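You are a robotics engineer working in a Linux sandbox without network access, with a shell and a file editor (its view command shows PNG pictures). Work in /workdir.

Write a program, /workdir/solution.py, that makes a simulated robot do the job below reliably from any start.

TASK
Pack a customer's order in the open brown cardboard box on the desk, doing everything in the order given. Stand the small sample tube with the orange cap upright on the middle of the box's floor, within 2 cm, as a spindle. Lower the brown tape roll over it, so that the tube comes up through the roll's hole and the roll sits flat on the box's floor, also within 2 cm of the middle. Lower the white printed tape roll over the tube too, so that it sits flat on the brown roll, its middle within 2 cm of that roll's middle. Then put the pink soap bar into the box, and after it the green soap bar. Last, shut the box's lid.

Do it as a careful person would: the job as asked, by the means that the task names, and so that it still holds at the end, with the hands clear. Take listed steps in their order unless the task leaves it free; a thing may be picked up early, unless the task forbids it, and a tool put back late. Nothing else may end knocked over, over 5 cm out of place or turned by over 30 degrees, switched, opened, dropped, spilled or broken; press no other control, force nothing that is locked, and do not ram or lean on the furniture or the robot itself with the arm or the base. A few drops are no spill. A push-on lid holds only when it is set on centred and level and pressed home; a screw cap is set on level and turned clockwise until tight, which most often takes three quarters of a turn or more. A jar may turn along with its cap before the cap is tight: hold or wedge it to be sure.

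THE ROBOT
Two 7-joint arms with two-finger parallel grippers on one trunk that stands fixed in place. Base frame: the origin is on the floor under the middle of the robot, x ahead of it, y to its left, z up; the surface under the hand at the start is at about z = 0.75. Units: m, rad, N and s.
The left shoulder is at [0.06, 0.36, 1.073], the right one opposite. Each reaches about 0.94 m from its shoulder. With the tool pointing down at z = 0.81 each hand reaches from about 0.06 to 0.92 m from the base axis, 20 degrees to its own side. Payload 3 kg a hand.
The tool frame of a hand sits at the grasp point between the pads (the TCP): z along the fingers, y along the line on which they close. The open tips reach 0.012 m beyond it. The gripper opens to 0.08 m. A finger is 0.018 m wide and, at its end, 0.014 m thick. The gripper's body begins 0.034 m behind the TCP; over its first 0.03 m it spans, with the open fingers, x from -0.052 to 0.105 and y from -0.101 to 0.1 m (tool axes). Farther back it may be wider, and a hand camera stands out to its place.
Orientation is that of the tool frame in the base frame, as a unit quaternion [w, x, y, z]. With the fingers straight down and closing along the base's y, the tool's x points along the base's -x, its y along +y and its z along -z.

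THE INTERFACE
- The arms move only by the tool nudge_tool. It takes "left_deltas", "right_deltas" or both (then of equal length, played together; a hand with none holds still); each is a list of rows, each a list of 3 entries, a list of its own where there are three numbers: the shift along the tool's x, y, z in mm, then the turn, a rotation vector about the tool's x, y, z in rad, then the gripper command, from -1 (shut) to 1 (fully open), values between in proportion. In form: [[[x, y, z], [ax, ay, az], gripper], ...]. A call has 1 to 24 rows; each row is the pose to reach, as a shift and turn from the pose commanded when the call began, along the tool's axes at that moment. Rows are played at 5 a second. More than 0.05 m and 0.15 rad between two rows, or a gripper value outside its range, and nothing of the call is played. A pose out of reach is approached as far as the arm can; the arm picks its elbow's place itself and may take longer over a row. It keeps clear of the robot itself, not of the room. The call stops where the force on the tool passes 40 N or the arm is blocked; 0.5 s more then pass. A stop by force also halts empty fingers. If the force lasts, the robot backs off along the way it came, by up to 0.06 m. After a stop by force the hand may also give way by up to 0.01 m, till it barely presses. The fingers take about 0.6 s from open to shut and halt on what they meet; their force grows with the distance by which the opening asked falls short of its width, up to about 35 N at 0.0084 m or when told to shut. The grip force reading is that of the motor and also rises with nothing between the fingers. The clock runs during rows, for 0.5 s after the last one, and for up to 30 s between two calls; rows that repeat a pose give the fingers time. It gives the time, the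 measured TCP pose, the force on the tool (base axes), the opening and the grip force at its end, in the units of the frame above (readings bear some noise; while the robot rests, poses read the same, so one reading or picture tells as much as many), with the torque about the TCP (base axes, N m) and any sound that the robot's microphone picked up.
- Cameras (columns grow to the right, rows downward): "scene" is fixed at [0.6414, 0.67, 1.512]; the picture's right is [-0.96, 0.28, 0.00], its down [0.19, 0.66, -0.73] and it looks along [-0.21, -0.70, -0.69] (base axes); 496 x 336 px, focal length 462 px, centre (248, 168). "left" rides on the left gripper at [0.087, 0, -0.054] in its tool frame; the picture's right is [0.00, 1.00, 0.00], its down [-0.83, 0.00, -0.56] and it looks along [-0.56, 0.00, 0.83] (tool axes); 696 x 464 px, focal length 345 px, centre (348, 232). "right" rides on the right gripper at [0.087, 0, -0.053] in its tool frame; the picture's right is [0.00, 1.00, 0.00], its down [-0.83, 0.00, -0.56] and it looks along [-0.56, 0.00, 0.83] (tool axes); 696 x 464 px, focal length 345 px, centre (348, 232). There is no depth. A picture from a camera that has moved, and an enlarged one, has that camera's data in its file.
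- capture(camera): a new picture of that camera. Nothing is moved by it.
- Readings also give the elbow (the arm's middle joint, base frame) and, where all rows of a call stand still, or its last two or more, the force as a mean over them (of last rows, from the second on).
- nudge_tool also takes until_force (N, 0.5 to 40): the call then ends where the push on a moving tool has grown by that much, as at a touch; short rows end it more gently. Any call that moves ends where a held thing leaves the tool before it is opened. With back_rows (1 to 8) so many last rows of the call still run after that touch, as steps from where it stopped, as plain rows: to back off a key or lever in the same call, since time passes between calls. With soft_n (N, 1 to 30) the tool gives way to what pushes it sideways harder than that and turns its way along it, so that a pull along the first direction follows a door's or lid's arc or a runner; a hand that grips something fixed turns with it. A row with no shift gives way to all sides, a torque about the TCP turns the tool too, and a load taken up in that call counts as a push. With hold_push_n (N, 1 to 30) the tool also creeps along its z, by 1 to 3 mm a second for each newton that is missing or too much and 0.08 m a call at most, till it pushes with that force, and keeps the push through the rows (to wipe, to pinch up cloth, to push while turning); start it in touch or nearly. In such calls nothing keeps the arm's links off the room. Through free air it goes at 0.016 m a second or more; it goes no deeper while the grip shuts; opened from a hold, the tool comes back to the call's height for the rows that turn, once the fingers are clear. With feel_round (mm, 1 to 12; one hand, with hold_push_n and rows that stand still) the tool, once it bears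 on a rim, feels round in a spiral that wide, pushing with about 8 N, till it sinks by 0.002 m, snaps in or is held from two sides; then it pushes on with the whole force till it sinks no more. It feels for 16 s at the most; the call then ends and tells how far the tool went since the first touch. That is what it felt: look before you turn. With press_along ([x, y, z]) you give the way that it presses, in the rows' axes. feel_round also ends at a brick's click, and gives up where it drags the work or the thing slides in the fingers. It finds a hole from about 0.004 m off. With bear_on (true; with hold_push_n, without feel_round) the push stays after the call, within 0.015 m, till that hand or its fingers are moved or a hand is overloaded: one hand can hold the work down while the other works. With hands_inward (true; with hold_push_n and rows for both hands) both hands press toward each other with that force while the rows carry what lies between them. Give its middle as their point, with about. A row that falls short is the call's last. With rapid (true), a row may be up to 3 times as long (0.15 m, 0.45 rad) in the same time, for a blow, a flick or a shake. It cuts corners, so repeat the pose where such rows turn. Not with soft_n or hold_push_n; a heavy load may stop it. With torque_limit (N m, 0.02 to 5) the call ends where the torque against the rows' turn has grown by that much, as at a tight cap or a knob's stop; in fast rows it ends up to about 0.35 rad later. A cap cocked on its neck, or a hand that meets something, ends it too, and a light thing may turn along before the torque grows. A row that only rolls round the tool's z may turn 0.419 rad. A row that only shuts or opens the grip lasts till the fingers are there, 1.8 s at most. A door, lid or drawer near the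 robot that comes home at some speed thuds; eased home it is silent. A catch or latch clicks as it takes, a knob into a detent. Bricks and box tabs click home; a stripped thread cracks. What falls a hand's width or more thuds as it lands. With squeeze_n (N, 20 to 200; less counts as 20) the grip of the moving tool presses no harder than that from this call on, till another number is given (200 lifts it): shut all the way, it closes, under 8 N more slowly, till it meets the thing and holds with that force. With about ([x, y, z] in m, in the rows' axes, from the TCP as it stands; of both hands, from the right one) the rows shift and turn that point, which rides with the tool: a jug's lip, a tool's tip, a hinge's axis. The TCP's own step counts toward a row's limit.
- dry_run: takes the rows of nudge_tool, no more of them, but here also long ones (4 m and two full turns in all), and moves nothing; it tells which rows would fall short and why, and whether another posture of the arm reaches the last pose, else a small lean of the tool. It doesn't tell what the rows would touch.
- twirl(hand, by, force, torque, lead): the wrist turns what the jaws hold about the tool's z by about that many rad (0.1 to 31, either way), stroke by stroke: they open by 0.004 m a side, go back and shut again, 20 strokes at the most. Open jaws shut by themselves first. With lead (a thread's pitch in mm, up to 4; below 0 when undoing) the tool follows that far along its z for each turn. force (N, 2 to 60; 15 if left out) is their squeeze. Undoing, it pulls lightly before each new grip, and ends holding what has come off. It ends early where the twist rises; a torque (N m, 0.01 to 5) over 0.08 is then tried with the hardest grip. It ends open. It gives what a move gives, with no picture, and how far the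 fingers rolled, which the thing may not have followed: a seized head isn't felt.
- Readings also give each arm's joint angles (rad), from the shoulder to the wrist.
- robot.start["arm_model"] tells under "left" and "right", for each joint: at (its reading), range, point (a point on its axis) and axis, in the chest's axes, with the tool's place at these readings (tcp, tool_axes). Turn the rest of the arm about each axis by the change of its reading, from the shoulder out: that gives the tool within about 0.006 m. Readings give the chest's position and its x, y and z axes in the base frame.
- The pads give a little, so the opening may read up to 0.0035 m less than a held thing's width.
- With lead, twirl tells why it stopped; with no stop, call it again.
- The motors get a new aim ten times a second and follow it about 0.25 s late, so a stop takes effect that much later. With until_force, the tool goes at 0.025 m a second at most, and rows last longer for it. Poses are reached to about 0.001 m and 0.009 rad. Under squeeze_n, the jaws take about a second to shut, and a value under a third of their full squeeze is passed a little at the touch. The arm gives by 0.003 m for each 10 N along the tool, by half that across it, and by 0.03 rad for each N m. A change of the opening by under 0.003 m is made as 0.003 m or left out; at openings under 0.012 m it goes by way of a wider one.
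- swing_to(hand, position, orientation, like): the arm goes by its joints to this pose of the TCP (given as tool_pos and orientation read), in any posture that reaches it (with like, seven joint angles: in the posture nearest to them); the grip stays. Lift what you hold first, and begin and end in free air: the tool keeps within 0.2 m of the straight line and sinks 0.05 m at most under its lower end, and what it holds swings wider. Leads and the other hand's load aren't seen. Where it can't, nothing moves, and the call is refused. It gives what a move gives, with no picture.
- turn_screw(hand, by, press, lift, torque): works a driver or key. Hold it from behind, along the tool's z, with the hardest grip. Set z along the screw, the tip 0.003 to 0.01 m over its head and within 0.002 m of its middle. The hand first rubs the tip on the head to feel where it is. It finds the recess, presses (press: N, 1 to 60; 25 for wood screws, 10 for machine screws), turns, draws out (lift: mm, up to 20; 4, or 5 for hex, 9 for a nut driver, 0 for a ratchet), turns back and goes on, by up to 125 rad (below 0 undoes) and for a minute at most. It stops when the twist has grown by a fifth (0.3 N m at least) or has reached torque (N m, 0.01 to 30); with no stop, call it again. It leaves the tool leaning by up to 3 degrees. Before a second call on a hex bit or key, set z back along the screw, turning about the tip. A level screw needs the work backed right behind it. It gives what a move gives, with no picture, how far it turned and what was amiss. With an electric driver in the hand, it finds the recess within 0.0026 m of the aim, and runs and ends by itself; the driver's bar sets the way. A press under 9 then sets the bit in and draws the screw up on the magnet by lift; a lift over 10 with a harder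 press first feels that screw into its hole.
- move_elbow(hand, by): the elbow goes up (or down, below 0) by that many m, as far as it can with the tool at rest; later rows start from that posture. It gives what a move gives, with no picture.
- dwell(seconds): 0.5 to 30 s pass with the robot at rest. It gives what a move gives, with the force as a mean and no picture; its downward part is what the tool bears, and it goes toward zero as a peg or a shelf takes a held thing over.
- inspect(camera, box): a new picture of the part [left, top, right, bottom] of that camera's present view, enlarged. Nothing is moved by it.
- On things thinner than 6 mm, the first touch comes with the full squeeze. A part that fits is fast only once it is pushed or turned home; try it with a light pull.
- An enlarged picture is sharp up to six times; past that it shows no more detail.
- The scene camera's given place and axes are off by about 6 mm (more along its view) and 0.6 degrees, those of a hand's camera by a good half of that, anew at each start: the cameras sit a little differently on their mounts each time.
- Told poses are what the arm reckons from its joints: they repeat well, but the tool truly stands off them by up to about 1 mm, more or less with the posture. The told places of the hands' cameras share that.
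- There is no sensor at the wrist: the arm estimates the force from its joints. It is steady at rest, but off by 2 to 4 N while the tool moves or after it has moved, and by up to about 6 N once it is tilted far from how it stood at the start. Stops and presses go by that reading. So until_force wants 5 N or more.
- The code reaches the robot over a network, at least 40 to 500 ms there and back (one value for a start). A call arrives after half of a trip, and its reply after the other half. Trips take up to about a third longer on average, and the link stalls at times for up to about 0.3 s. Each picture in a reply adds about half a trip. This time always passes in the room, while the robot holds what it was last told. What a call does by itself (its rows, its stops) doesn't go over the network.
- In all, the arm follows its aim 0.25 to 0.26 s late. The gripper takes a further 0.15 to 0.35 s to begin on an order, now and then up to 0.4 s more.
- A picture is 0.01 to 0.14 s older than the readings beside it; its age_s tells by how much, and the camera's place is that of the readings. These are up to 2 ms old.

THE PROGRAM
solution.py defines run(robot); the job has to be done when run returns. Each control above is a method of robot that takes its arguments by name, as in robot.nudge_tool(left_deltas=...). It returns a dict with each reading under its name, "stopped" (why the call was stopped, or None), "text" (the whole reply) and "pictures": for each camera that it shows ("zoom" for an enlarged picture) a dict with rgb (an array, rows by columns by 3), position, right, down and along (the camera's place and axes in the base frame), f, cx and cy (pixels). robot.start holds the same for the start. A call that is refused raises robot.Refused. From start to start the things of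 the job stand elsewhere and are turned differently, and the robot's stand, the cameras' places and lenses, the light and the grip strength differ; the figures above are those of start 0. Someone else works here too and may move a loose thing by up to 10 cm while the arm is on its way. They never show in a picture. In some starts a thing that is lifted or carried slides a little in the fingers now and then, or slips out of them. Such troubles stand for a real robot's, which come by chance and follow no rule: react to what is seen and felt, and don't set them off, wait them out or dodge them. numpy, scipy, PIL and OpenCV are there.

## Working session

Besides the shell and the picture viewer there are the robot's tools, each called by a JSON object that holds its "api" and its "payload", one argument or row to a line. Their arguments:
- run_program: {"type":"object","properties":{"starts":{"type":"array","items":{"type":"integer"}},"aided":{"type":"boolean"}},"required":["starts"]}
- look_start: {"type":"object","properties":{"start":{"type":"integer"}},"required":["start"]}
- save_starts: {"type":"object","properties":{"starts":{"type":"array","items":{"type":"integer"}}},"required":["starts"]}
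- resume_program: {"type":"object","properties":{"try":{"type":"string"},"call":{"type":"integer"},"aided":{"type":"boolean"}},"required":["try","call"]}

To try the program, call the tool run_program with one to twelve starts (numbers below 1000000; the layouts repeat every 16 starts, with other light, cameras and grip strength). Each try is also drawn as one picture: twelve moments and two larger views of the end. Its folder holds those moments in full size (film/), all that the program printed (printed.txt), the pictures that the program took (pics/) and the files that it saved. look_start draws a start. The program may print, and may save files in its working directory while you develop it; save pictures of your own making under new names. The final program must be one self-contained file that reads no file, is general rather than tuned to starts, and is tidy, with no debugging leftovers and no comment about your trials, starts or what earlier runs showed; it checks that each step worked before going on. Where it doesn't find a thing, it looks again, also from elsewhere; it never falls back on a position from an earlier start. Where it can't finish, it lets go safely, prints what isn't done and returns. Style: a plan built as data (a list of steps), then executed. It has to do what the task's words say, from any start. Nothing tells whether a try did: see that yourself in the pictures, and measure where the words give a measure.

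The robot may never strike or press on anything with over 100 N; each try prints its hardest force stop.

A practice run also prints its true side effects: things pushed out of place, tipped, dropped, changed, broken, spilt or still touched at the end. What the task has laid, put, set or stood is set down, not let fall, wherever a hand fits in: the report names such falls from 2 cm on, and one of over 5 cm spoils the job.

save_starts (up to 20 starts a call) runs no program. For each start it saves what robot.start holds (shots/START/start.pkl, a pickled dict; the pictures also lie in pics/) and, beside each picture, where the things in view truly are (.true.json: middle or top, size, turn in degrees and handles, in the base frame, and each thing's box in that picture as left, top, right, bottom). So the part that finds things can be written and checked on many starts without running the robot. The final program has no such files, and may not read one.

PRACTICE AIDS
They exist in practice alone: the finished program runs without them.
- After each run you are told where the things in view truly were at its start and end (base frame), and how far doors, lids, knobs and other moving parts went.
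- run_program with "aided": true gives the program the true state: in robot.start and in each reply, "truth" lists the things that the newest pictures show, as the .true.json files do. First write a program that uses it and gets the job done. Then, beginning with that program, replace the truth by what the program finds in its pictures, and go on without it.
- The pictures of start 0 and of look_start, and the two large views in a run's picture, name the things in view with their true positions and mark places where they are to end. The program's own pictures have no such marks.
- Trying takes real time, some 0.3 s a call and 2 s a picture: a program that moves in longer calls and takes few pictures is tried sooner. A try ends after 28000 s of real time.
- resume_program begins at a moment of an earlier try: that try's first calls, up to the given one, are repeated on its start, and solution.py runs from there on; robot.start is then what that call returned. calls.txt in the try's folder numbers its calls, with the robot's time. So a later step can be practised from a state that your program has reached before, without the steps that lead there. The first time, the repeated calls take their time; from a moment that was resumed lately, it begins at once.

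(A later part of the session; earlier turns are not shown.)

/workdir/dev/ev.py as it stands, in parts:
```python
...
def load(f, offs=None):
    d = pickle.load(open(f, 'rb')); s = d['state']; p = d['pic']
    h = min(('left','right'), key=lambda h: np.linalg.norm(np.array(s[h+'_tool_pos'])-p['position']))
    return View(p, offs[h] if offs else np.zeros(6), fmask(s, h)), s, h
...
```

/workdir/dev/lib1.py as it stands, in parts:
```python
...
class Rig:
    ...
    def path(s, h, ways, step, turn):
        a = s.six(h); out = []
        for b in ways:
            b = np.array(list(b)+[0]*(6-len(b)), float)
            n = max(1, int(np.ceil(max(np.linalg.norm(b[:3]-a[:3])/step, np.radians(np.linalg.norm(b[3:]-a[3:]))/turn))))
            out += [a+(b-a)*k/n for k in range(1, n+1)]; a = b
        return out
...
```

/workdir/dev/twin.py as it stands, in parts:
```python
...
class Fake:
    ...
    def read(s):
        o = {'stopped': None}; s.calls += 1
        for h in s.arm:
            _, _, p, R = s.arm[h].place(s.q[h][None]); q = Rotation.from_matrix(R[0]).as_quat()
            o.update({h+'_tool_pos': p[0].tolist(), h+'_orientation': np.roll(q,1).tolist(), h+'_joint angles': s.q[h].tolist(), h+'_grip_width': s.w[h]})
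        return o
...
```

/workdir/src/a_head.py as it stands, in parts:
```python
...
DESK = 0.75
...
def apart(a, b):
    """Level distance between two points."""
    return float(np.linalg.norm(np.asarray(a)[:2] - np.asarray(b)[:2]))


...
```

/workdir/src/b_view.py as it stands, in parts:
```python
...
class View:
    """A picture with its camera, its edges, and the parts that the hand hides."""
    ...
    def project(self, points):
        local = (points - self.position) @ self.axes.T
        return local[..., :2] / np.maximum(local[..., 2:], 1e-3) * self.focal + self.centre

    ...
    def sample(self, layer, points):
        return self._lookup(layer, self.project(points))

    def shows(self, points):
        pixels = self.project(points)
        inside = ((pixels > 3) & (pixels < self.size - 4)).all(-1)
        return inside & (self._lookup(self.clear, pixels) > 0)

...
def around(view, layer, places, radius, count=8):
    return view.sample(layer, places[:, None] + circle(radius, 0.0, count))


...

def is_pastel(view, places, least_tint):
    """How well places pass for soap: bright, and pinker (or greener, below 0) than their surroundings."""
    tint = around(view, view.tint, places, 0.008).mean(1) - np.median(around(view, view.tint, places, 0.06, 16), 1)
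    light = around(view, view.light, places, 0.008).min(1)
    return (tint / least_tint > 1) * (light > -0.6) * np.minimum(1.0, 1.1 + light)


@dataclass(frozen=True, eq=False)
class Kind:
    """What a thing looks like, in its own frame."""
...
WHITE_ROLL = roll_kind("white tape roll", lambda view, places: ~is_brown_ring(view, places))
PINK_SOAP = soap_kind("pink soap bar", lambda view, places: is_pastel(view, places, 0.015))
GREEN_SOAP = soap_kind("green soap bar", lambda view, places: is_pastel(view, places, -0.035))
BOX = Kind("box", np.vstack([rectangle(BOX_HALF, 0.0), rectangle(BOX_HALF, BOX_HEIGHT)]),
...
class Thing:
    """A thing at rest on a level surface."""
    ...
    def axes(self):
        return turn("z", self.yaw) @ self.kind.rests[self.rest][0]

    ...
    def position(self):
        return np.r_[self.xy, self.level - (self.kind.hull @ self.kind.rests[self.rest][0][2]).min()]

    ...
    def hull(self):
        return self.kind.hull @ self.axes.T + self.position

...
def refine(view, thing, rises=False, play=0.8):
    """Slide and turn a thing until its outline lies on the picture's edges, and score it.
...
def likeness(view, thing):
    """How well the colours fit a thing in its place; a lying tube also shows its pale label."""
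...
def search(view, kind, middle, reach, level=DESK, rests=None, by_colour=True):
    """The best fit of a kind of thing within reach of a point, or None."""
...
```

```bash
cd /workdir && grep -n "set-up" runs/031_start8/log.txt; awk '/Done: lower the white/{f=1} f' runs/031_start8/log.txt | sed -n 1,75p | cut -c1-180
```

```text
92:set-up trouble on edge 70 the pink soap bar is not to be seen
118:set-up trouble lying 80 the pink soap bar met something on its way down
133:set-up trouble on edge 105 the pink soap bar slipped out of the fingers
159:set-up trouble lying 110 the pink soap bar slipped out of the fingers
Done: lower the white tape roll onto the brown one.
  [146] way pink  left grip [0.681 0.147 0.768] -78/-15 -> [0.54  0.162 0.814] -60/75 cpu 1.5
    v15 pink  lyi r=0.008 s=0.72 [0.686 0.122] yaw 102 err [-0.6 -0.8] z [0.75, 0.774] tilt 0
    v15 pink  lyi r=0.110 s=0.72 [0.686 0.122] yaw 102 err [-0.6 -0.8] z [0.75, 0.774] tilt 0
  [154] way pink  left grip [0.681 0.148 0.768] -78/-15 -> [0.54  0.162 0.814] -60/75 cpu 1.6
    [163] l [0.6814 0.1478 0.7676] w=0.0522 F=[0.0, -1.2, 0.7]  
    [164] l [0.6814 0.1478 0.7676] w=0.0522 F=[0.0, -1.1, 0.7]  
    [173] l [0.5398 0.1624 0.8138] w=0.0522 F=[1.8, 1.1, 2.7] stopped in row 7 (left hand): the force on th 
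    [174] l [0.5397 0.1624 0.8137] w=0.063 F=[2.0, 1.1, 2.2]  
  [177] way pink  left grip [0.537 0.167 0.823] -60/0 -> [ 0.309 -0.196  0.827] 92/0 cpu 0.1
    v16 pink  upr r=0.008 s=0.66 [0.536 0.167] yaw 120 err [-0.6 -0.1] z [0.75, 0.826] tilt 90
    v16 pink  upr r=0.110 s=0.66 [0.536 0.167] yaw 120 err [-0.6 -0.1] z [0.75, 0.826] tilt 90
  [180] way pink  left grip [0.536 0.167 0.823] -60/0 -> [ 0.309 -0.196  0.827] 92/0 cpu 0.1
    [192] l [0.5366 0.1669 0.8117] w=0.0239 F=[1.0, -1.4, 1.4]  
    [193] l [0.5366 0.1669 0.8117] w=0.0239 F=[0.9, -1.5, 1.4]  
    [207] l [0.5618 0.0207 0.7884] w=0.0239 F=[3.3, 1.5, 2.2] stopped in row 6 (left hand): the force on th 
    [208] l [0.5618 0.0207 0.7884] w=0.035 F=[3.7, 1.2, 2.5]  
    v17 pink  on  r=0.250 s=0.82 [0.554 0.003] yaw 60 err [ 1.  -0.4] z [0.75, 0.802] tilt 90
    [224] l [0.5542 0.0027 0.7963] w=0.0759 F=[1.9, 0.3, 1.7]  
    [225] l [0.5541 0.0027 0.7963] w=0.0759 F=[1.9, 0.2, 1.7]  
    [236] l [ 0.477  -0.0939  0.7965] w=0.0759 F=[-0.3, 0.2, 1.5] stopped in row 6 (left hand): the force on th 
    [238] l [ 0.4767 -0.0934  0.7965] w=0.08 F=[-0.1, -0.8, 1.0]  
    v18 pink  on  r=0.250 s=0.41 [ 0.476 -0.099] yaw 71 err [-3.4 -5.5] z [0.75, 0.802] tilt 90
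    v19 pink  upr r=0.250 s=0.20 [0.796 0.131] yaw 0 err [119.5 203.8] z [0.75, 0.774] tilt 0
    v20 pink  lyi r=0.250 s=0.30 [ 0.801 -0.133] yaw 90 err [124.  -59.5] z [0.75, 0.774] tilt 0
    v21 pink  on  r=0.250 s=0.40 [ 0.478 -0.099] yaw 77 err [-1.  -5.8] z [0.75, 0.802] tilt 90
    v22 pink  upr r=0.250 s=0.37 [ 0.479 -0.082] yaw 160 err [ 0.4 10.6] z [0.75, 0.802] tilt 90
    v23 pink  lyi r=0.250 s=0.18 [0.28  0.272] yaw 82 err [-198.8  364.9] z [0.75, 0.802] tilt 90
    v24 pink  lyi r=0.250 s=0.23 [0.803 0.208] yaw 85 err [125.5 281.2] z [0.75, 0.774] tilt 0
    v25 pink  upr r=0.250 s=0.15 [0.346 0.585] yaw 54 err [-132.8  678.5] z [0.75, 0.802] tilt 90
    v26 pink  upr r=0.250 s=0.25 [0.424 0.573] yaw 84 err [-54.5 666.4] z [0.75, 0.802] tilt 90
    v27 pink  lyi r=0.070 s=0.26 [ 0.283 -0.029] yaw 72 err [-195.6   63.8] z [0.75, 0.802] tilt 90
    v27 pink  upr r=0.250 s=0.23 [ 0.279 -0.089] yaw 98 err [-200.4    4.1] z [0.75, 0.802] tilt 90
    v28 pink  lyi r=0.070 s=0.19 [ 0.262 -0.037] yaw 2 err [-217.2   56.5] z [0.75, 0.802] tilt 90
    v28 pink  lyi r=0.250 s=0.35 [ 0.492 -0.095] yaw 69 err [12.6 -2.2] z [0.75, 0.802] tilt 90
set-up trouble on edge 70 the pink soap bar is not to be seen
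    v29 pink  on  r=0.250 s=0.50 [ 0.477 -0.099] yaw 71 err [-1.6 -5.8] z [0.75, 0.802] tilt 90
  [281] way pink  left grip [ 0.486 -0.074  0.786] 71/42 -> [0.567 0.042 0.814] -150/-48 cpu 2.2
    v30 pink  on  r=0.008 s=0.85 [ 0.479 -0.093] yaw 72 err [0.1 0.3] z [0.75, 0.802] tilt 90
    v30 pink  on  r=0.110 s=0.59 [ 0.477 -0.099] yaw 72 err [-1.9 -5.8] z [0.75, 0.802] tilt 90
  [286] way pink  left grip [ 0.487 -0.068  0.786] 72/42 -> [0.567 0.042 0.814] -150/-48 cpu 1.0
    [295] l [ 0.4877 -0.0677  0.7861] w=0.0239 F=[-0.3, 1.4, 2.2]  
    [295] l [ 0.4877 -0.0677  0.7861] w=0.0239 F=[-0.3, 1.5, 2.3]  
    [309] l [0.5666 0.0414 0.816 ] w=0.0239 F=[1.0, 1.1, 1.4] stopped in row 6 (left hand): the force on th 
    [310] l [0.5663 0.0426 0.816 ] w=0.035 F=[1.3, -0.5, 2.3]  
    [314] move_elbow [-0.005, 0.721, 0.464, 1.593, 0.361, 1.424, -2.34] [0.3238, 0.3241, 1.2619] None
  [314] way pink  left grip [0.558 0.037 0.823] -150/0 -> [ 0.309 -0.196  0.827] 92/0 cpu 0.2
    v31 pink  upr r=0.008 s=0.86 [0.557 0.038] yaw 120 err [-1.2  0.8] z [0.75, 0.826] tilt 90
    v31 pink  upr r=0.110 s=0.86 [0.557 0.038] yaw 120 err [-1.2  0.8] z [0.75, 0.826] tilt 90
  [317] way pink  left grip [0.557 0.038 0.823] 120/0 -> [ 0.309 -0.196  0.827] 92/0 cpu 0.1
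    v32 pink  upr r=0.008 s=0.71 [0.557 0.039] yaw 119 err [-0.7  1.9] z [0.75, 0.826] tilt 90
    v32 pink  upr r=0.110 s=0.71 [0.557 0.039] yaw 119 err [-0.7  1.9] z [0.75, 0.826] tilt 90
    [323] move_elbow [0.321, 0.365, 0.262, 2.059, -0.136, 0.731, -3.527] [0.2309, 0.281, 1.3399] None
  [323] way pink  left grip [0.557 0.039 0.823] -61/0 -> [ 0.309 -0.196  0.827] 92/0 cpu 0.1
    v33 pink  upr r=0.008 s=0.63 [0.557 0.037] yaw 120 err [-0.7  0. ] z [0.75, 0.826] tilt 90
    v33 pink  upr r=0.110 s=0.63 [0.557 0.037] yaw 120 err [-0.7  0. ] z [0.75, 0.826] tilt 90
  [330] way pink  left grip [0.557 0.037 0.823] -60/0 -> [ 0.309 -0.196  0.827] 92/0 cpu 0.1
    [341] l [0.5578 0.0372 0.8121] w=0.052 F=[1.3, 0.5, 2.5]  
    [342] l [0.5576 0.0372 0.8122] w=0.052 F=[1.9, 0.9, 3.1]  
    [351] l [0.5704 0.0121 0.788 ] w=0.052 F=[1.2, 0.6, 1.5] stopped in row 6 (left hand): the force on th 
    [352] l [0.5714 0.0125 0.788 ] w=0.052 F=[0.9, -0.5, 0.7] stopped in row 2 (left hand): the force on th 
set-up trouble lying 80 the pink soap bar met something on its way down
    [364] l [0.5578 0.0372 0.8123] w=0.052 F=[1.6, 0.9, 3.3] stopped in row 6 (left hand): the force on th 
    [365] l [0.5577 0.0372 0.8123] w=0.063 F=[0.5, 1.1, 1.4]  
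  [368] way pink  left grip [0.557 0.037 0.823] -60/0 -> [ 0.309 -0.196  0.827] 92/0 cpu 0.1
    v34 pink  upr r=0.008 s=0.70 [0.557 0.037] yaw 119 err [-0.9 -0.6] z [0.75, 0.826] tilt 90
    v34 pink  upr r=0.110 s=0.70 [0.557 0.037] yaw 119 err [-0.9 -0.6] z [0.75, 0.826] tilt 90
  [370] way pink  left grip [0.557 0.037 0.823] -61/0 -> [ 0.309 -0.196  0.827] 92/0 cpu 0.1
    [382] l [0.5563 0.0371 0.8115] w=0.0239 F=[1.3, -0.4, -0.3]  
    [383] l [0.5564 0.037  0.8115] w=0.0239 F=[0.4, 0.1, -0.6]  
    [393] l [0.5621 0.0202 0.7885] w=0.0239 F=[1.5, 0.7, 1.8] stopped in row 2 (left hand): the force on th 
    [394] l [0.5619 0.0207 0.7887] w=0.035 F=[0.0, 2.0, 4.4]  
    v35 pink  on  r=0.250 s=0.79 [ 0.553 -0.001] yaw 62 err [ 0.6 -0.3] z [0.75, 0.802] tilt 90
    [409] l [ 0.5522 -0.0008  0.7969] w=0.0761 F=[-0.3, -1.0, 0.8]  
    [410] l [ 0.5522 -0.0008  0.7969] w=0.0759 F=[-0.3, -1.2, 0.8]  
```

```bash
cd /workdir && cat > /tmp/e1.py <<'E'
import sys; sys.path.insert(0,'/workdir/dev')
from ev import *
np.set_printoptions(precision=3, suppress=True, linewidth=200)
ims=[]
for n in (18,21,22,28,29,30):
    d=pickle.load(open(f'/workdir/runs/031_start8/v{n:03d}.pkl','rb')); v=View(d['pic'],d['offset'],d['hidden'])
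    t=refine(v,Thing(PINK_SOAP,'on edge',np.array([0.479,-0.093]),72.0),play=0.4); top=np.r_[t.xy,t.top][None]
    f=search(v,PINK_SOAP,t.xy,0.05); g=search(v,PINK_SOAP,t.xy,0.05,by_colour=False)
    tint=around(v,v.tint,top,0.008).mean(1)-np.median(around(v,v.tint,top,0.06,16),1)
    print(n,'true fit',t.xy,round(t.score,2),'like',likeness(v,t),'tint',tint,'light',around(v,v.light,top,0.008).min(1),'| colour',f.rest,f.xy,round(f.score,2),'| plain',g.rest,g.xy,round(g.score,2))
    c=v.project(top)[0].astype(int); im=cv2.copyMakeBorder(d['pic']['rgb'][...,::-1],150,150,150,150,0)[c[1]+50:c[1]+250,c[0]+50:c[0]+250]; ims.append(cv2.resize(im,None,fx=2,fy=2,interpolation=cv2.INTER_CUBIC))
cv2.imwrite('/tmp/z.png',np.vstack([np.hstack(ims[:3]),np.hstack(ims[3:])]))
E
python3 /tmp/e1.py
```

```text
18 true fit [ 0.478 -0.092] 0.62 like 0.0 tint [0.005] light [-0.004] | colour on edge [ 0.478 -0.1  ] 0.36 | plain on edge [ 0.478 -0.092] 0.62
21 true fit [ 0.477 -0.092] 0.62 like 0.0 tint [0.006] light [0.002] | colour on edge [ 0.475 -0.098] 0.39 | plain on edge [ 0.477 -0.092] 0.62
22 true fit [ 0.476 -0.094] 0.63 like 0.0 tint [0.003] light [-0.063] | colour upright [ 0.479 -0.082] 0.38 | plain on edge [ 0.476 -0.094] 0.63
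28 true fit [ 0.48  -0.094] 0.38 like 0.0 tint [-0.004] light [0.266] | colour lying [ 0.491 -0.096] 0.35 | plain on edge [ 0.48  -0.094] 0.38
29 true fit [ 0.479 -0.094] 0.72 like 0.0 tint [0.01] light [-0.026] | colour on edge [ 0.477 -0.099] 0.5 | plain on edge [ 0.479 -0.094] 0.72
30 true fit [ 0.479 -0.093] 0.85 like 0.0 tint [0.006] light [0.128] | colour upright [ 0.479 -0.1  ] 0.43 | plain on edge [ 0.479 -0.093] 0.85
```

View /tmp/z.png

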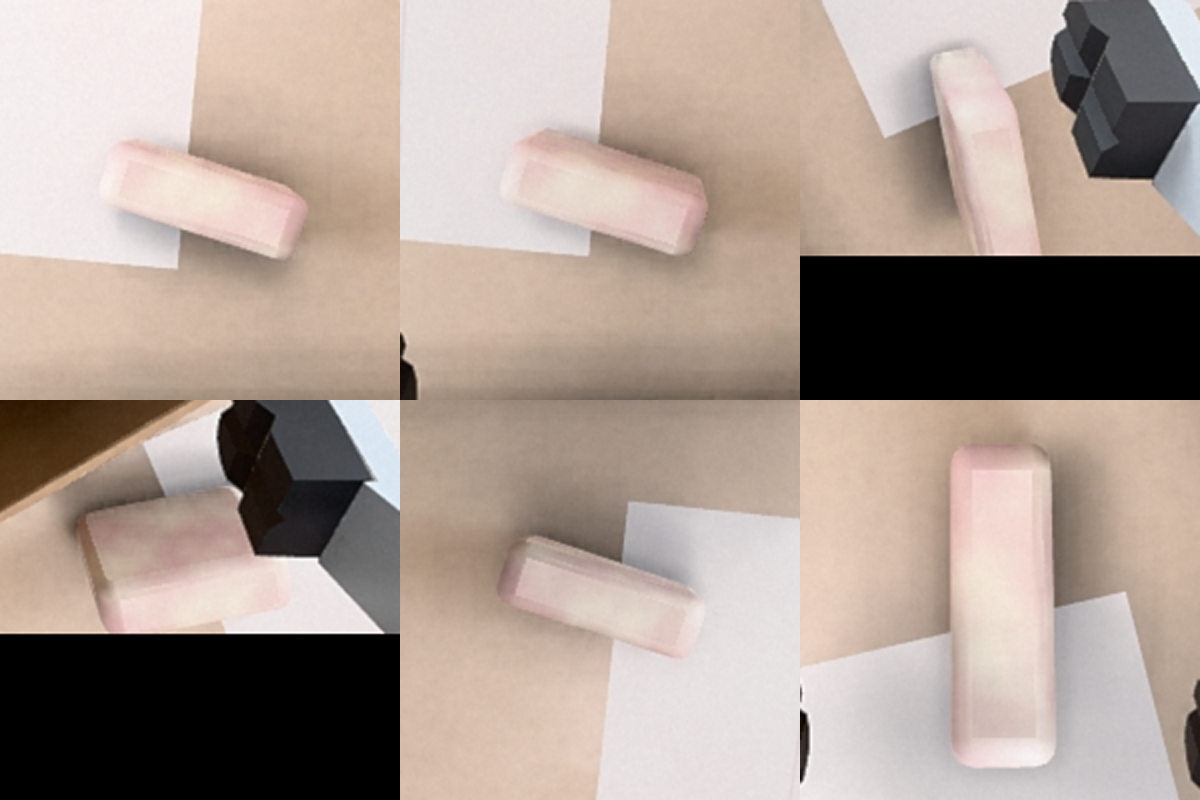

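```bash
cd /workdir && cat > dev/tints.py <<'E'
import sys; sys.path.insert(0,'/workdir/dev')
from ev import *
part=int(sys.argv[1]); out=[]
fs=[f for f in sorted(glob.glob('/workdir/runs/0*/v*.pkl')) if f.split('/')[-2]>='011']
for f in fs[part::2]:
    d=pickle.load(open(f,'rb'))
    T=[t for t in d.get('truth') or [] if 'soap' in t['name'] and 'centre' in t and t['foot_top_z'][0]<0.752 and t['foot_top_z'][0]>0.7]
    if not T or 'hidden' not in d: continue
    v=View(d['pic'],d['offset'],d['hidden'])
    for t in T:
        h=t['foot_top_z'][1]-0.75; rest='lying' if h<0.035 else 'on edge' if h<0.06 else 'upright'
        if not v.shows(np.array([t['centre']]))[0]: continue
        g=search(v,PINK_SOAP,t['centre'],0.004,DESK,[rest],by_colour=False)
        if g is None or g.score<0.45 or apart(g.xy,t['centre'])>0.006: continue
        top=np.r_[g.xy,g.top][None]; bg=np.median(around(v,v.tint,top,0.06,16))
        inner=np.vstack([g.position+s*(g.hull[::3]-g.position) for s in (0.3,0.7)]); inner=inner[v.shows(inner)]
        ring=np.r_[around(v,v.tint,top,0.008)[0],around(v,v.tint,top,0.018,12)[0]]-bg
        out.append((f,rest,g.xy,g.yaw,g.score,ring[:8].mean(),v.sample(v.tint,inner).mean()-bg,np.percentile(ring,80),np.percentile(ring,20),around(v,v.light,top,0.008).min()))
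pickle.dump(out,open(f'/tmp/tints{part}.pkl','wb'))
E
ls runs/0*/v*.pkl | wc -l; export OMP_NUM_THREADS=1 OPENBLAS_NUM_THREADS=1; (timeout 560 python3 dev/tints.py 0 & timeout 560 python3 dev/tints.py 1; wait); python3 - <<'E'
import pickle,numpy as np
np.set_printoptions(precision=3,suppress=True,linewidth=200)
R=pickle.load(open('/tmp/tints0.pkl','rb'))+pickle.load(open('/tmp/tints1.pkl','rb'))
for name,sel in (('pink',lambda r:r[6]>-0.01),('green',lambda r:r[6]<=-0.01)):
    for rest in ('lying','on edge','upright'):
        A=np.array([r[5:] for r in R if sel(r) and r[1]==rest])
        if len(A):
            print(name,rest,len(A))
            for i,n in enumerate(('centre','whole','p80','p20','light')): print('   ',n,np.percentile(A[:,i],[0,2,10,50,90,98,100]))
E
```

```text
1643
pink lying 216
    centre [-0.029  0.021  0.049  0.064  0.077  0.083  0.088]
    whole [-0.009  0.028  0.048  0.067  0.08   0.092  0.097]
    p80 [-0.008  0.039  0.065  0.081  0.097  0.111  0.115]
    p20 [-0.049 -0.004  0.023  0.043  0.052  0.056  0.06 ]
    light [-0.386 -0.173 -0.025  0.041  0.201  0.564  0.626]
pink on edge 23
    centre [-0.024 -0.012  0.004  0.041  0.094  0.132  0.136]
    whole [0.001 0.007 0.015 0.043 0.131 0.144 0.145]
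    p80 [0.011 0.019 0.036 0.074 0.102 0.151 0.156]
    p20 [-0.032 -0.031 -0.016  0.001  0.031  0.054  0.054]
    light [-0.379 -0.369 -0.29  -0.021  0.038  0.127  0.128]
pink upright 118
    centre [-0.05  -0.017  0.028  0.048  0.102  0.11   0.11 ]
    whole [-0.008  0.014  0.033  0.069  0.106  0.152  0.164]
    p80 [-0.002  0.028  0.051  0.07   0.126  0.141  0.175]
    p20 [-0.058 -0.031 -0.002  0.014  0.035  0.042  0.045]
    light [-0.437 -0.33  -0.27  -0.058  0.097  0.313  0.317]
green lying 236
    centre [-0.214 -0.159 -0.132 -0.116 -0.09  -0.036  0.002]
    whole [-0.198 -0.152 -0.14  -0.118 -0.092 -0.028 -0.012]
    p80 [-0.193 -0.143 -0.115 -0.101 -0.076 -0.03   0.011]
    p20 [-0.219 -0.167 -0.145 -0.128 -0.1   -0.045 -0.005]
    light [-0.373 -0.268 -0.048  0.052  0.175  0.253  0.427]
green on edge 1
    centre [-0.049 -0.049 -0.049 -0.049 -0.049 -0.049 -0.049]
    whole [-0.047 -0.047 -0.047 -0.047 -0.047 -0.047 -0.047]
    p80 [0.03 0.03 0.03 0.03 0.03 0.03 0.03]
    p20 [-0.076 -0.076 -0.076 -0.076 -0.076 -0.076 -0.076]
    light [-0.002 -0.002 -0.002 -0.002 -0.002 -0.002 -0.002]
green upright 50
    centre [-0.158 -0.151 -0.145 -0.106 -0.074 -0.045 -0.044]
    whole [-0.159 -0.15  -0.14  -0.119 -0.092 -0.038 -0.015]
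    p80 [-0.093 -0.093 -0.082 -0.063 -0.01  -0.006 -0.002]
    p20 [-0.171 -0.168 -0.159 -0.124 -0.093 -0.048 -0.047]
    light [-0.4   -0.398 -0.34  -0.141  0.151  0.2    0.201]
```

```bash
cd /workdir && cat > dev/gate.py <<'E'
import sys; sys.path.insert(0,'/workdir/dev')
import ev; from ev import *
part=int(sys.argv[1]); out=[]
R=pickle.load(open('/tmp/tints0.pkl','rb'))+pickle.load(open('/tmp/tints1.pkl','rb'))
hard={r[0] for r in R if r[1]=='on edge' or -0.05<r[5]<0.03}
fs=[f for f in sorted(glob.glob('/workdir/runs/0*/v*.pkl')) if f.split('/')[-2]>='011']
fs=sorted(hard)+[f for f in fs[::7] if f not in hard]
def old(view, places, least):
    tint = around(view, view.tint, places, 0.008).mean(1) - np.median(around(view, view.tint, places, 0.06, 16), 1)
    light = around(view, view.light, places, 0.008).min(1)
    return (tint / least > 1) * (light > -0.6) * np.minimum(1.0, 1.1 + light)
def new(view, places, least):
    tints = np.hstack([around(view, view.tint, places, radius) for radius in (0.008, 0.018)])
    tints -= np.median(around(view, view.tint, places, 0.06, 16), 1, keepdims=True)
    light = around(view, view.light, places, 0.008).min(1)
    return (np.percentile(tints / least, 80, axis=1) > 1) * (light > -0.6) * np.minimum(1.0, 1.1 + light)
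V={'old':(old,0.015,-0.035),'new':(new,0.025,-0.045)}
for f in fs[part::2]:
    d=pickle.load(open(f,'rb'))
    if not d.get('truth') or 'hidden' not in d: continue
    v=View(d['pic'],d['offset'],d['hidden']); mid=v.position+v.axes[2]*(DESK-v.position[2])/v.axes[2,2]
    T=[t['centre'] for t in d['truth'] if 'soap' in t['name'] and 'centre' in t]
    for name,(fn,p,g) in V.items():
        for kind,least in ((PINK_SOAP,p),(GREEN_SOAP,g)):
            k=replace(kind,colour=lambda view,places:fn(view,places,least)); t0=time.process_time()
            r=search(v,k,mid,0.25)
            out.append((f,name,kind.name[:4],r and (r.rest,r.xy,r.score),T,time.process_time()-t0))
    pickle.dump(out,open(f'/tmp/gate{part}.pkl','wb'))
E
export OMP_NUM_THREADS=1 OPENBLAS_NUM_THREADS=1; (timeout 570 python3 dev/gate.py 0 & timeout 570 python3 dev/gate.py 1; wait); cat > dev/gate_eval.py <<'E'
import pickle,numpy as np,collections
R=pickle.load(open('/tmp/tints0.pkl','rb'))+pickle.load(open('/tmp/tints1.pkl','rb'))
G=pickle.load(open('/tmp/gate0.pkl','rb'))+pickle.load(open('/tmp/gate1.pkl','rb'))
known=collections.defaultdict(list)
for r in R: known[r[0],'pink' if r[6]>-0.01 else 'gree'].append(r)
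C=collections.Counter(); cpu=collections.Counter()
for f,name,kind,r,T,t in G:
    cpu[name]+=t; k=known.get((f,kind)); det=r and r[2]>0.42
    other=known.get((f,'pink' if kind=='gree' else 'gree'))
    if det:
        e=min([np.linalg.norm(r[1]-c[:2]) for c in T] or [1])
        res='WRONGCOLOUR' if other and np.linalg.norm(r[1]-other[0][2])<0.02 and not (k and np.linalg.norm(r[1]-k[0][2])<0.02) else 'ok' if e<0.0045 else 'off' if e<0.03 else 'FALSE'
    else: res='MISS' if k else 'none'
    C[name,kind,res]+=1
    if res in('FALSE','WRONGCOLOUR') or (res in('MISS','off') and name!='old'): print(name,kind,res,f[14:],r and (r[0],r[1].round(3),round(r[2],2)), k and (k[0][1],k[0][2].round(3),round(k[0][4],2),np.round(k[0][5:],3)))
for k in sorted(C): print(k,C[k])
print(cpu,len(G)//4)
E
python3 dev/gate_eval.py
```

```text
new gree MISS 015_start36/v003.pkl ('lying', array([0.75 , 0.144]), np.float32(0.21)) ('lying', array([0.731, 0.147]), 0.61, array([-0.031, -0.029, -0.029, -0.034,  0.   ], dtype=float32))
new pink MISS 016_start49/v011.pkl ('on edge', array([0.481, 0.201]), np.float32(0.31)) ('lying', array([0.677, 0.1  ]), 0.7, array([ 0.01 ,  0.033,  0.028, -0.012, -0.   ], dtype=float32))
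new gree off 017_start61/v002.pkl ('lying', array([ 0.68 , -0.028]), np.float32(0.52)) ('lying', array([ 0.684, -0.031]), 0.76, array([-0.037, -0.039, -0.03 , -0.045,  0.04 ], dtype=float32))
old gree FALSE 030_start7/v010.pkl ('on edge', array([0.599, 0.078]), np.float32(0.47)) None
new pink MISS 031_start3/v015.pkl ('lying', array([0.799, 0.153]), np.float32(0.28)) ('lying', array([0.723, 0.086]), 0.69, array([-0.007,  0.021,  0.003, -0.019,  0.006], dtype=float32))
new gree MISS 031_start3/v032.pkl ('on edge', array([ 0.721, -0.077]), np.float32(0.24)) ('lying', array([ 0.727, -0.093]), 0.48, array([-0.16 , -0.154, -0.147, -0.168, -0.001], dtype=float32))
new pink MISS 031_start3/v034.pkl ('on edge', array([0.481, 0.023]), np.float32(0.29)) ('on edge', array([0.504, 0.022]), 0.45, array([-0.024,  0.116,  0.011, -0.029,  0.047], dtype=float32))
new pink MISS 031_start3/v039.pkl ('on edge', array([0.507, 0.021]), np.float32(0.41)) ('on edge', array([0.507, 0.021]), 0.57, array([ 0.127,  0.134,  0.146,  0.035, -0.379], dtype=float32))
new pink WRONGCOLOUR 031_start3/v045.pkl ('on edge', array([0.616, 0.195]), np.float32(0.73)) None
new gree off 014_start42/v003.pkl ('on edge', array([ 0.698, -0.017]), np.float32(0.44)) ('lying', array([ 0.704, -0.026]), 0.79, array([-0.12 , -0.123, -0.101, -0.133,  0.022], dtype=float32))
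new pink off 014_start43/v021.pkl ('upright', array([0.304, 0.004]), np.float32(0.5)) None
old gree WRONGCOLOUR 011_start36/v021.pkl ('upright', array([0.527, 0.181]), np.float32(0.46)) None
new pink MISS 011_start36/v021.pkl ('on edge', array([0.529, 0.173]), np.float32(0.35)) ('upright', array([0.527, 0.175]), 0.63, array([-0.029, -0.008,  0.002, -0.044, -0.004], dtype=float32))
new gree WRONGCOLOUR 011_start36/v021.pkl ('upright', array([0.527, 0.181]), np.float32(0.46)) None
new gree off 014_start36/v015.pkl ('upright', array([0.731, 0.138]), np.float32(0.42)) ('lying', array([0.732, 0.146]), 0.59, array([-0.025, -0.026, -0.004, -0.042, -0.001], dtype=float32))
new gree MISS 014_start37/v026.pkl ('lying', array([ 0.337, -0.144]), np.float32(0.2)) ('lying', array([ 0.537, -0.095]), 0.67, array([-0.042, -0.047, -0.039, -0.045,  0.138], dtype=float32))
new pink MISS 015_start41/v005.pkl ('upright', array([ 0.43 , -0.234]), np.float32(0.23)) ('lying', array([0.545, 0.145]), 0.65, array([-0.029, -0.009, -0.008, -0.049,  0.336], dtype=float32))
new gree MISS 017_start56/v004.pkl ('upright', array([0.68 , 0.106]), np.float32(0.27)) ('lying', array([ 0.679, -0.073]), 0.52, array([ 0.002, -0.012,  0.011, -0.005,  0.076], dtype=float32))
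new gree MISS 030_start7/v002.pkl ('on edge', array([0.848, 0.07 ]), np.float32(0.19)) ('lying', array([ 0.74 , -0.046]), 0.61, array([-0.04 , -0.039, -0.036, -0.042,  0.059], dtype=float32))
new pink MISS 016_start47/v009.pkl ('lying', array([ 0.248, -0.203]), np.float32(0.32)) ('lying', array([0.53 , 0.192]), 0.47, array([0.059, 0.065, 0.076, 0.037, 0.594], dtype=float32))
new gree off 018_start64/v015.pkl ('lying', array([ 0.712, -0.091]), np.float32(0.43)) None
('new', 'gree', 'MISS') 5
('new', 'gree', 'WRONGCOLOUR') 1
('new', 'gree', 'none') 174
('new', 'gree', 'off') 4
('new', 'gree', 'ok') 61
('new', 'pink', 'MISS') 7
('new', 'pink', 'WRONGCOLOUR') 1
('new', 'pink', 'none') 140
('new', 'pink', 'off') 1
('new', 'pink', 'ok') 96
('old', 'gree', 'FALSE') 1
('old', 'gree', 'MISS') 5
('old', 'gree', 'WRONGCOLOUR') 1
('old', 'gree', 'none') 173
('old', 'gree', 'off') 3
('old', 'gree', 'ok') 62
('old', 'pink', 'MISS') 13
('old', 'pink', 'none') 141
('old', 'pink', 'off') 4
('old', 'pink', 'ok') 87
Counter({'new': 592.5727131340002, 'old': 519.2808262689987}) 245
```

```bash
cd /workdir && python3 - <<'E'
p='src/b_view.py'; s=open(p).read()
old=s[s.index("def is_pastel"):s.index("@dataclass(frozen=True, eq=False)\nclass Kind")]
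new='''def is_pastel(view, places, least_tint):
    """How well places pass for marbled soap: bright, and in part pinker (below 0: greener) than their surroundings."""
    tints = np.hstack([around(view, view.tint, places, radius) for radius in (0.008, 0.018)])
    tints -= np.median(around(view, view.tint, places, 0.06, 16), axis=1, keepdims=True)
    light = around(view, view.light, places, 0.008).min(1)
    return (np.percentile(tints / least_tint, 80, axis=1) > 1) * (light > -0.6) * np.minimum(1.0, 1.1 + light)


'''
s=s.replace(old,new).replace("is_pastel(view, places, 0.015)","is_pastel(view, places, 0.025)").replace("is_pastel(view, places, -0.035)","is_pastel(view, places, -0.04)")
open(p,'w').write(s)
E
awk 'length>120{print FILENAME": "FNR}' src/*.py; export OMP_NUM_THREADS=1 OPENBLAS_NUM_THREADS=1; (timeout 560 python3 dev/twin.py 0-24 > /tmp/tw0.txt 2>&1 & timeout 560 python3 dev/twin.py 24-48 > /tmp/tw1.txt 2>&1; wait); cat /tmp/tw0.txt /tmp/tw1.txt | cut -c1-260
```

```text
0 done 6 tL15/15 bL15/15 wL15/15 pL-15/75 pL0/0 gL-15/75 gL0/0 {'room': (0.025, 85), 'j3': (0.687, 59), 'nimble': (0.025, 85), 'spare': (0.165, 65), 'hand': (-0.006, 85)} el 2 sw 0 rows 633 cpu 17
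1 done 6 tL15/15 bL15/15 wL15/15 pL-15/75 pL0/0 gL-15/75 gL0/0 {'room': (0.024, 81), 'j3': (0.71, 57), 'nimble': (0.025, 81), 'spare': (0.415, 81), 'hand': (-0.006, 58)} el 1 sw 0 rows 600 cpu 16
2 done 6 tL15/15 bL15/15 wL15/15 pL-15/75 pL0/0 gL-15/75 gL0/0 {'room': (0.024, 81), 'j3': (0.61, 96), 'nimble': (0.025, 81), 'spare': (0.415, 81), 'hand': (-0.006, 59)} el 1 sw 0 rows 619 cpu 13
3 done 6 tL15/15 bL15/15 wL15/15 pL-15/75 pL0/0 gL-15/75 gR0/0 {'room': (0.039, 61), 'j3': (0.738, 60), 'nimble': (0.045, 85), 'spare': (0.072, 66), 'hand': (-0.006, 85)} el 2 sw 0 rows 663 cpu 13
4 done 6 tL15/15 bL15/15 wL15/15 pL-15/75 pL0/0 gL42/-48 gL0/0 {'room': (0.025, 87), 'j3': (0.769, 61), 'nimble': (0.043, 86), 'spare': (0.111, 67), 'hand': (-0.006, 87)} el 2 sw 0 rows 681 cpu 17
5 done 6 tL15/15 bL15/15 wL15/15 pL-15/75 pL0/0 gL-15/75 gL0/0 {'room': (0.025, 88), 'j3': (0.633, 67), 'nimble': (0.042, 88), 'spare': (0.131, 66), 'hand': (-0.006, 61)} el 4 sw 0 rows 662 cpu 19
6 done 6 tL15/15 bL15/15 wL15/15 pL42/-48 pL0/0 gL-15/75 gL0/0 {'room': (0.026, 83), 'j3': (0.74, 53), 'nimble': (0.025, 83), 'spare': (0.236, 60), 'hand': (-0.006, 61)} el 1 sw 0 rows 658 cpu 18
7 done 6 tL15/15 bL15/15 wL15/15 pL-15/75 pL0/0 gR-15/75 gR0/0 {'room': (0.033, 60), 'j3': (0.662, 67), 'nimble': (0.04, 95), 'spare': (0.043, 65), 'hand': (-0.006, 60)} el 2 sw 0 rows 666 cpu 19
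8 done 6 tL15/15 bL15/15 wL15/15 pL-15/75 pL0/0 gL-15/75 gL0/0 {'room': (0.032, 85), 'j3': (0.759, 92), 'nimble': (0.024, 85), 'spare': (0.17, 66), 'hand': (-0.006, 61)} el 4 sw 0 rows 652 cpu 21
9 done 6 tL15/15 bL15/15 wL15/15 pL42/-48 pL0/0 gL-15/75 gL0/0 {'room': (0.018, 90), 'j3': (0.699, 105), 'nimble': (0.031, 90), 'spare': (0.056, 68), 'hand': (-0.006, 63)} el 4 sw 0 rows 664 cpu 21
10 done 6 tL15/15 bL15/15 wL15/15 pL-15/75 pL0/0 gL-15/75 gL0/0 {'room': (0.025, 84), 'j3': (0.591, 60), 'nimble': (0.025, 84), 'spare': (0.415, 84), 'hand': (-0.006, 61)} el 1 sw 0 rows 631 cpu 19
11 done 6 tL15/15 bL15/15 wL15/15 pL42/-48 pL0/0 gL-15/75 gL0/0 {'room': (0.021, 84), 'j3': (0.709, 99), 'nimble': (0.026, 84), 'spare': (0.213, 61), 'hand': (-0.006, 62)} el 1 sw 0 rows 647 cpu 13
12 done 6 tL15/15 bL15/15 wL15/15 pL-15/75 pL0/0 gL-15/75 gL0/0 {'room': (0.027, 86), 'j3': (0.969, 60), 'nimble': (0.025, 86), 'spare': (0.167, 66), 'hand': (-0.006, 86)} el 2 sw 0 rows 672 cpu 12
13 done 6 tL15/15 bL15/15 wL15/15 pL-15/75 pL0/0 gL-15/75 gL0/0 {'room': (0.026, 86), 'j3': (0.745, 60), 'nimble': (0.025, 86), 'spare': (0.171, 66), 'hand': (-0.006, 61)} el 3 sw 0 rows 668 cpu 11
14 done 6 tL15/15 bL15/15 wL15/15 pL-15/75 pL0/0 gL-15/75 gL0/0 {'room': (0.023, 80), 'j3': (0.636, 95), 'nimble': (0.026, 80), 'spare': (0.396, 79), 'hand': (-0.006, 58)} el 1 sw 0 rows 596 cpu 18
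15 done 6 tL15/15 bL15/15 wL15/15 pL42/-48 pL0/0 gL-15/75 gL0/0 {'room': (0.022, 84), 'j3': (0.681, 99), 'nimble': (0.026, 84), 'spare': (0.239, 61), 'hand': (-0.006, 84)} el 1 sw 0 rows 636 cpu 15
16 done 6 tL15/15 bL15/15 wL15/15 pL-15/75 pL0/0 gL-15/75 gL0/0 {'room': (0.031, 85), 'j3': (0.731, 92), 'nimble': (0.024, 85), 'spare': (0.171, 65), 'hand': (-0.006, 85)} el 4 sw 0 rows 638 cpu 16
17 done 6 tL15/15 bL15/15 wL15/15 pL-15/75 pL0/0 gL-15/75 gL0/0 {'room': (0.023, 87), 'j3': (0.823, 60), 'nimble': (0.033, 87), 'spare': (0.17, 66), 'hand': (-0.006, 87)} el 3 sw 0 rows 658 cpu 10
18 done 6 tL15/15 bL15/15 wL15/15 pL-15/75 pL0/0 gL-15/75 gL0/0 {'room': (0.024, 84), 'j3': (0.603, 99), 'nimble': (0.025, 84), 'spare': (0.415, 84), 'hand': (-0.006, 61)} el 1 sw 0 rows 642 cpu 9
19 done 6 tL15/15 bL15/15 wL15/15 pL-15/75 pL0/0 gL-15/75 gR0/0 {'room': (0.037, 61), 'j3': (0.692, 60), 'nimble': (0.044, 88), 'spare': (0.071, 66), 'hand': (-0.006, 85)} el 2 sw 0 rows 671 cpu 8
20 done 6 tL15/15 bL15/15 wL15/15 pL-15/75 pL0/0 gR-15/75 gL0/0 {'room': (0.037, 91), 'j3': (0.665, 96), 'nimble': (0.042, 94), 'spare': (0.112, 66), 'hand': (-0.006, 91)} el 6 sw 0 rows 716 cpu 8
21 done 6 tL15/15 bL15/15 wL15/15 pL-15/75 pL0/0 gL42/-48 gL0/0 {'room': (0.024, 86), 'j3': (0.654, 67), 'nimble': (0.042, 86), 'spare': (0.125, 66), 'hand': (-0.006, 61)} el 2 sw 0 rows 666 cpu 10
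22 done 6 tL15/15 bL15/15 wL15/15 pL42/-48 pL0/0 gL-15/75 gR0/0 {'room': (0.039, 88), 'j3': (0.81, 47), 'nimble': (0.037, 91), 'spare': (0.119, 71), 'hand': (-0.006, 66)} el 3 sw 0 rows 719 cpu 14
23 done 6 tL15/15 bL15/15 wL15/15 pL-15/75 pL0/0 gL-15/75 gR0/0 {'room': (0.034, 61), 'j3': (0.593, 60), 'nimble': (0.041, 96), 'spare': (0.043, 66), 'hand': (-0.006, 61)} el 2 sw 0 rows 673 cpu 9
24 done 6 tL15/15 bL15/15 wL15/15 pL42/-48 pL0/0 gL-15/75 gL0/0 {'room': (0.023, 84), 'j3': (0.795, 54), 'nimble': (0.026, 84), 'spare': (0.218, 61), 'hand': (-0.006, 62)} el 1 sw 0 rows 656 cpu 19
25 done 6 tL15/15 bL15/15 wL15/15 pL42/-48 pL0/0 gL-15/75 gR0/0 {'room': (0.047, 24), 'j3': (0.853, 61), 'nimble': (0.038, 88), 'spare': (0.125, 67), 'hand': (-0.006, 62)} el 3 sw 0 rows 683 cpu 18
26 done 6 tL15/15 bL15/15 wL15/15 pL-15/75 pL0/0 gL42/-48 gL0/0 {'room': (0.041, 83), 'j3': (0.639, 90), 'nimble': (0.031, 83), 'spare': (0.496, 54), 'hand': (-0.006, 83)} el 3 sw 0 rows 640 cpu 15
27 done 6 tL15/15 bL15/15 wL15/15 pL42/-48 pL0/0 gL42/-48 gL0/0 {'room': (0.027, 85), 'j3': (0.629, 54), 'nimble': (0.025, 85), 'spare': (0.215, 61), 'hand': (-0.006, 62)} el 1 sw 0 rows 662 cpu 15
28 done 6 tL15/15 bL15/15 wL15/15 pL-15/75 pL0/0 gL-15/75 gL0/0 {'room': (0.023, 88), 'j3': (1.005, 61), 'nimble': (0.026, 88), 'spare': (0.166, 67), 'hand': (-0.006, 88)} el 2 sw 0 rows 686 cpu 19
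29 done 6 tL15/15 bL15/15 wL15/15 pL42/-48 pL0/0 gL-15/75 gL0/0 {'room': (0.032, 87), 'j3': (0.769, 94), 'nimble': (0.024, 87), 'spare': (0.187, 59), 'hand': (-0.006, 60)} el 6 sw 0 rows 664 cpu 20
30 done 6 tL15/15 bL15/15 wL15/15 pL-15/75 pL0/0 gL-15/75 gL0/0 {'room': (0.033, 86), 'j3': (1.001, 61), 'nimble': (0.024, 86), 'spare': (0.172, 67), 'hand': (-0.006, 62)} el 4 sw 0 rows 650 cpu 11
31 done 6 tL15/15 bL15/15 wL15/15 pL42/-48 pL0/0 gL-15/75 gL0/0 {'room': (0.018, 84), 'j3': (0.638, 99), 'nimble': (0.026, 84), 'spare': (0.118, 60), 'hand': (-0.006, 84)} el 1 sw 0 rows 634 cpu 11
32 done 6 tL15/15 bL15/15 wL15/15 pL-15/75 pL0/0 gL-15/75 gL0/0 {'room': (0.031, 87), 'j3': (0.98, 61), 'nimble': (0.024, 87), 'spare': (0.17, 67), 'hand': (-0.006, 87)} el 4 sw 0 rows 658 cpu 13
33 done 6 tL15/15 bL15/15 wL15/15 pL-15/75 pL0/0 gL-15/75 gL0/0 {'room': (0.024, 82), 'j3': (0.589, 97), 'nimble': (0.025, 82), 'spare': (0.415, 82), 'hand': (-0.006, 59)} el 1 sw 0 rows 603 cpu 18
34 done 6 tL15/15 bL15/15 wL15/15 pL42/-48 pL0/0 gL-15/75 gL0/0 {'room': (0.029, 85), 'j3': (0.738, 52), 'nimble': (0.025, 85), 'spare': (0.168, 66), 'hand': (-0.006, 85)} el 5 sw 0 rows 645 cpu 20
35 done 6 tL15/15 bL15/15 wL15/15 pL-15/75 pL0/0 gL-15/75 gR0/0 {'room': (0.035, 60), 'j3': (0.583, 60), 'nimble': (0.044, 86), 'spare': (0.339, 91), 'hand': (-0.006, 60)} el 2 sw 0 rows 636 cpu 13
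36 done 6 tL15/15 bL15/15 wL15/15 pL-15/75 pL0/0 gL42/-48 gL0/0 {'room': (0.028, 60), 'j3': (0.964, 75), 'nimble': (0.045, 60), 'spare': (0.109, 89), 'hand': (-0.006, 60)} el 3 sw 0 rows 659 cpu 14
37 done 6 tL0/0 tR42/-48 tL15/15 bL15/15 wL15/15 pL-15/75 pL0/0 gL-15/75 gL0/0 {'room': (0.019, 115), 'j3': (0.823, 29), 'nimble': (0.042, 115), 'spare': (0.126, 95), 'hand': (-0.006, 90)} el 4 sw 0 rows 831 cpu 18
38 done 6 tL15/15 bL15/15 wL15/15 pL-15/75 pL0/0 gL-15/75 gL0/0 {'room': (0.03, 82), 'j3': (0.624, 59), 'nimble': (0.033, 81), 'spare': (0.454, 81), 'hand': (-0.006, 82)} el 1 sw 0 rows 625 cpu 11
39 done 6 tL15/15 bL15/15 wL15/15 pL-15/75 pL0/0 gL-15/75 gR0/0 {'room': (0.033, 60), 'j3': (0.572, 59), 'nimble': (0.04, 85), 'spare': (0.043, 65), 'hand': (-0.006, 60)} el 3 sw 0 rows 669 cpu 15
40 done 6 tL15/15 bL15/15 wL15/15 pL-15/75 pL0/0 gL-15/75 gL0/0 {'room': (0.033, 84), 'j3': (0.798, 91), 'nimble': (0.024, 84), 'spare': (0.233, 60), 'hand': (-0.006, 61)} el 3 sw 0 rows 653 cpu 19
41 done 6 tL15/15 bL15/15 wL15/15 pL-15/75 pL0/0 gL-15/75 gL0/0 {'room': (0.018, 85), 'j3': (0.718, 100), 'nimble': (0.031, 85), 'spare': (0.491, 85), 'hand': (-0.006, 85)} el 1 sw 0 rows 651 cpu 14
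42 done 6 tL15/15 bL15/15 wL15/15 pL-15/75 pL0/0 gL-15/75 gL0/0 {'room': (0.022, 85), 'j3': (0.657, 100), 'nimble': (0.026, 85), 'spare': (0.351, 68), 'hand': (-0.006, 59)} el 3 sw 0 rows 634 cpu 10
43 done 6 tL15/15 bL15/15 wL15/15 pL42/-48 pL0/0 gL-15/75 gR0/0 {'room': (0.034, 64), 'j3': (0.796, 74), 'nimble': (0.032, 93), 'spare': (0.036, 73), 'hand': (-0.006, 64)} el 5 sw 0 rows 721 cpu 13
44 done 6 tL15/15 bL15/15 wL15/15 pL-15/75 pL0/0 gL-15/75 gL0/0 {'room': (0.031, 89), 'j3': (0.675, 62), 'nimble': (0.031, 89), 'spare': (0.22, 68), 'hand': (-0.006, 89)} el 3 sw 0 rows 685 cpu 10
45 done 6 tL15/15 bL15/15 wL15/15 pL-15/75 pL0/0 gR-15/75 gR0/0 {'room': (0.048, 24), 'j3': (0.759, 68), 'nimble': (0.025, 86), 'spare': (0.171, 66), 'hand': (-0.006, 86)} el 4 sw 0 rows 685 cpu 10
46 done 6 tL15/15 bL15/15 wL15/15 pL-15/75 pL0/0 gL-15/75 gL0/0 {'room': (0.033, 89), 'j3': (0.634, 62), 'nimble': (0.036, 89), 'spare': (0.187, 68), 'hand': (-0.006, 63)} el 4 sw 0 rows 661 cpu 10
47 done 6 tL0/0 tL42/-48 tL15/15 bL15/15 wL15/15 pL42/-48 pL0/0 gL-15/75 gL0/0 {'room': (0.034, 109), 'j3': (0.824, 116), 'nimble': (0.024, 109), 'spare': (0.195, 85), 'hand': (-0.006, 109)} el 7 sw 0 rows 727 cpu 29
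```

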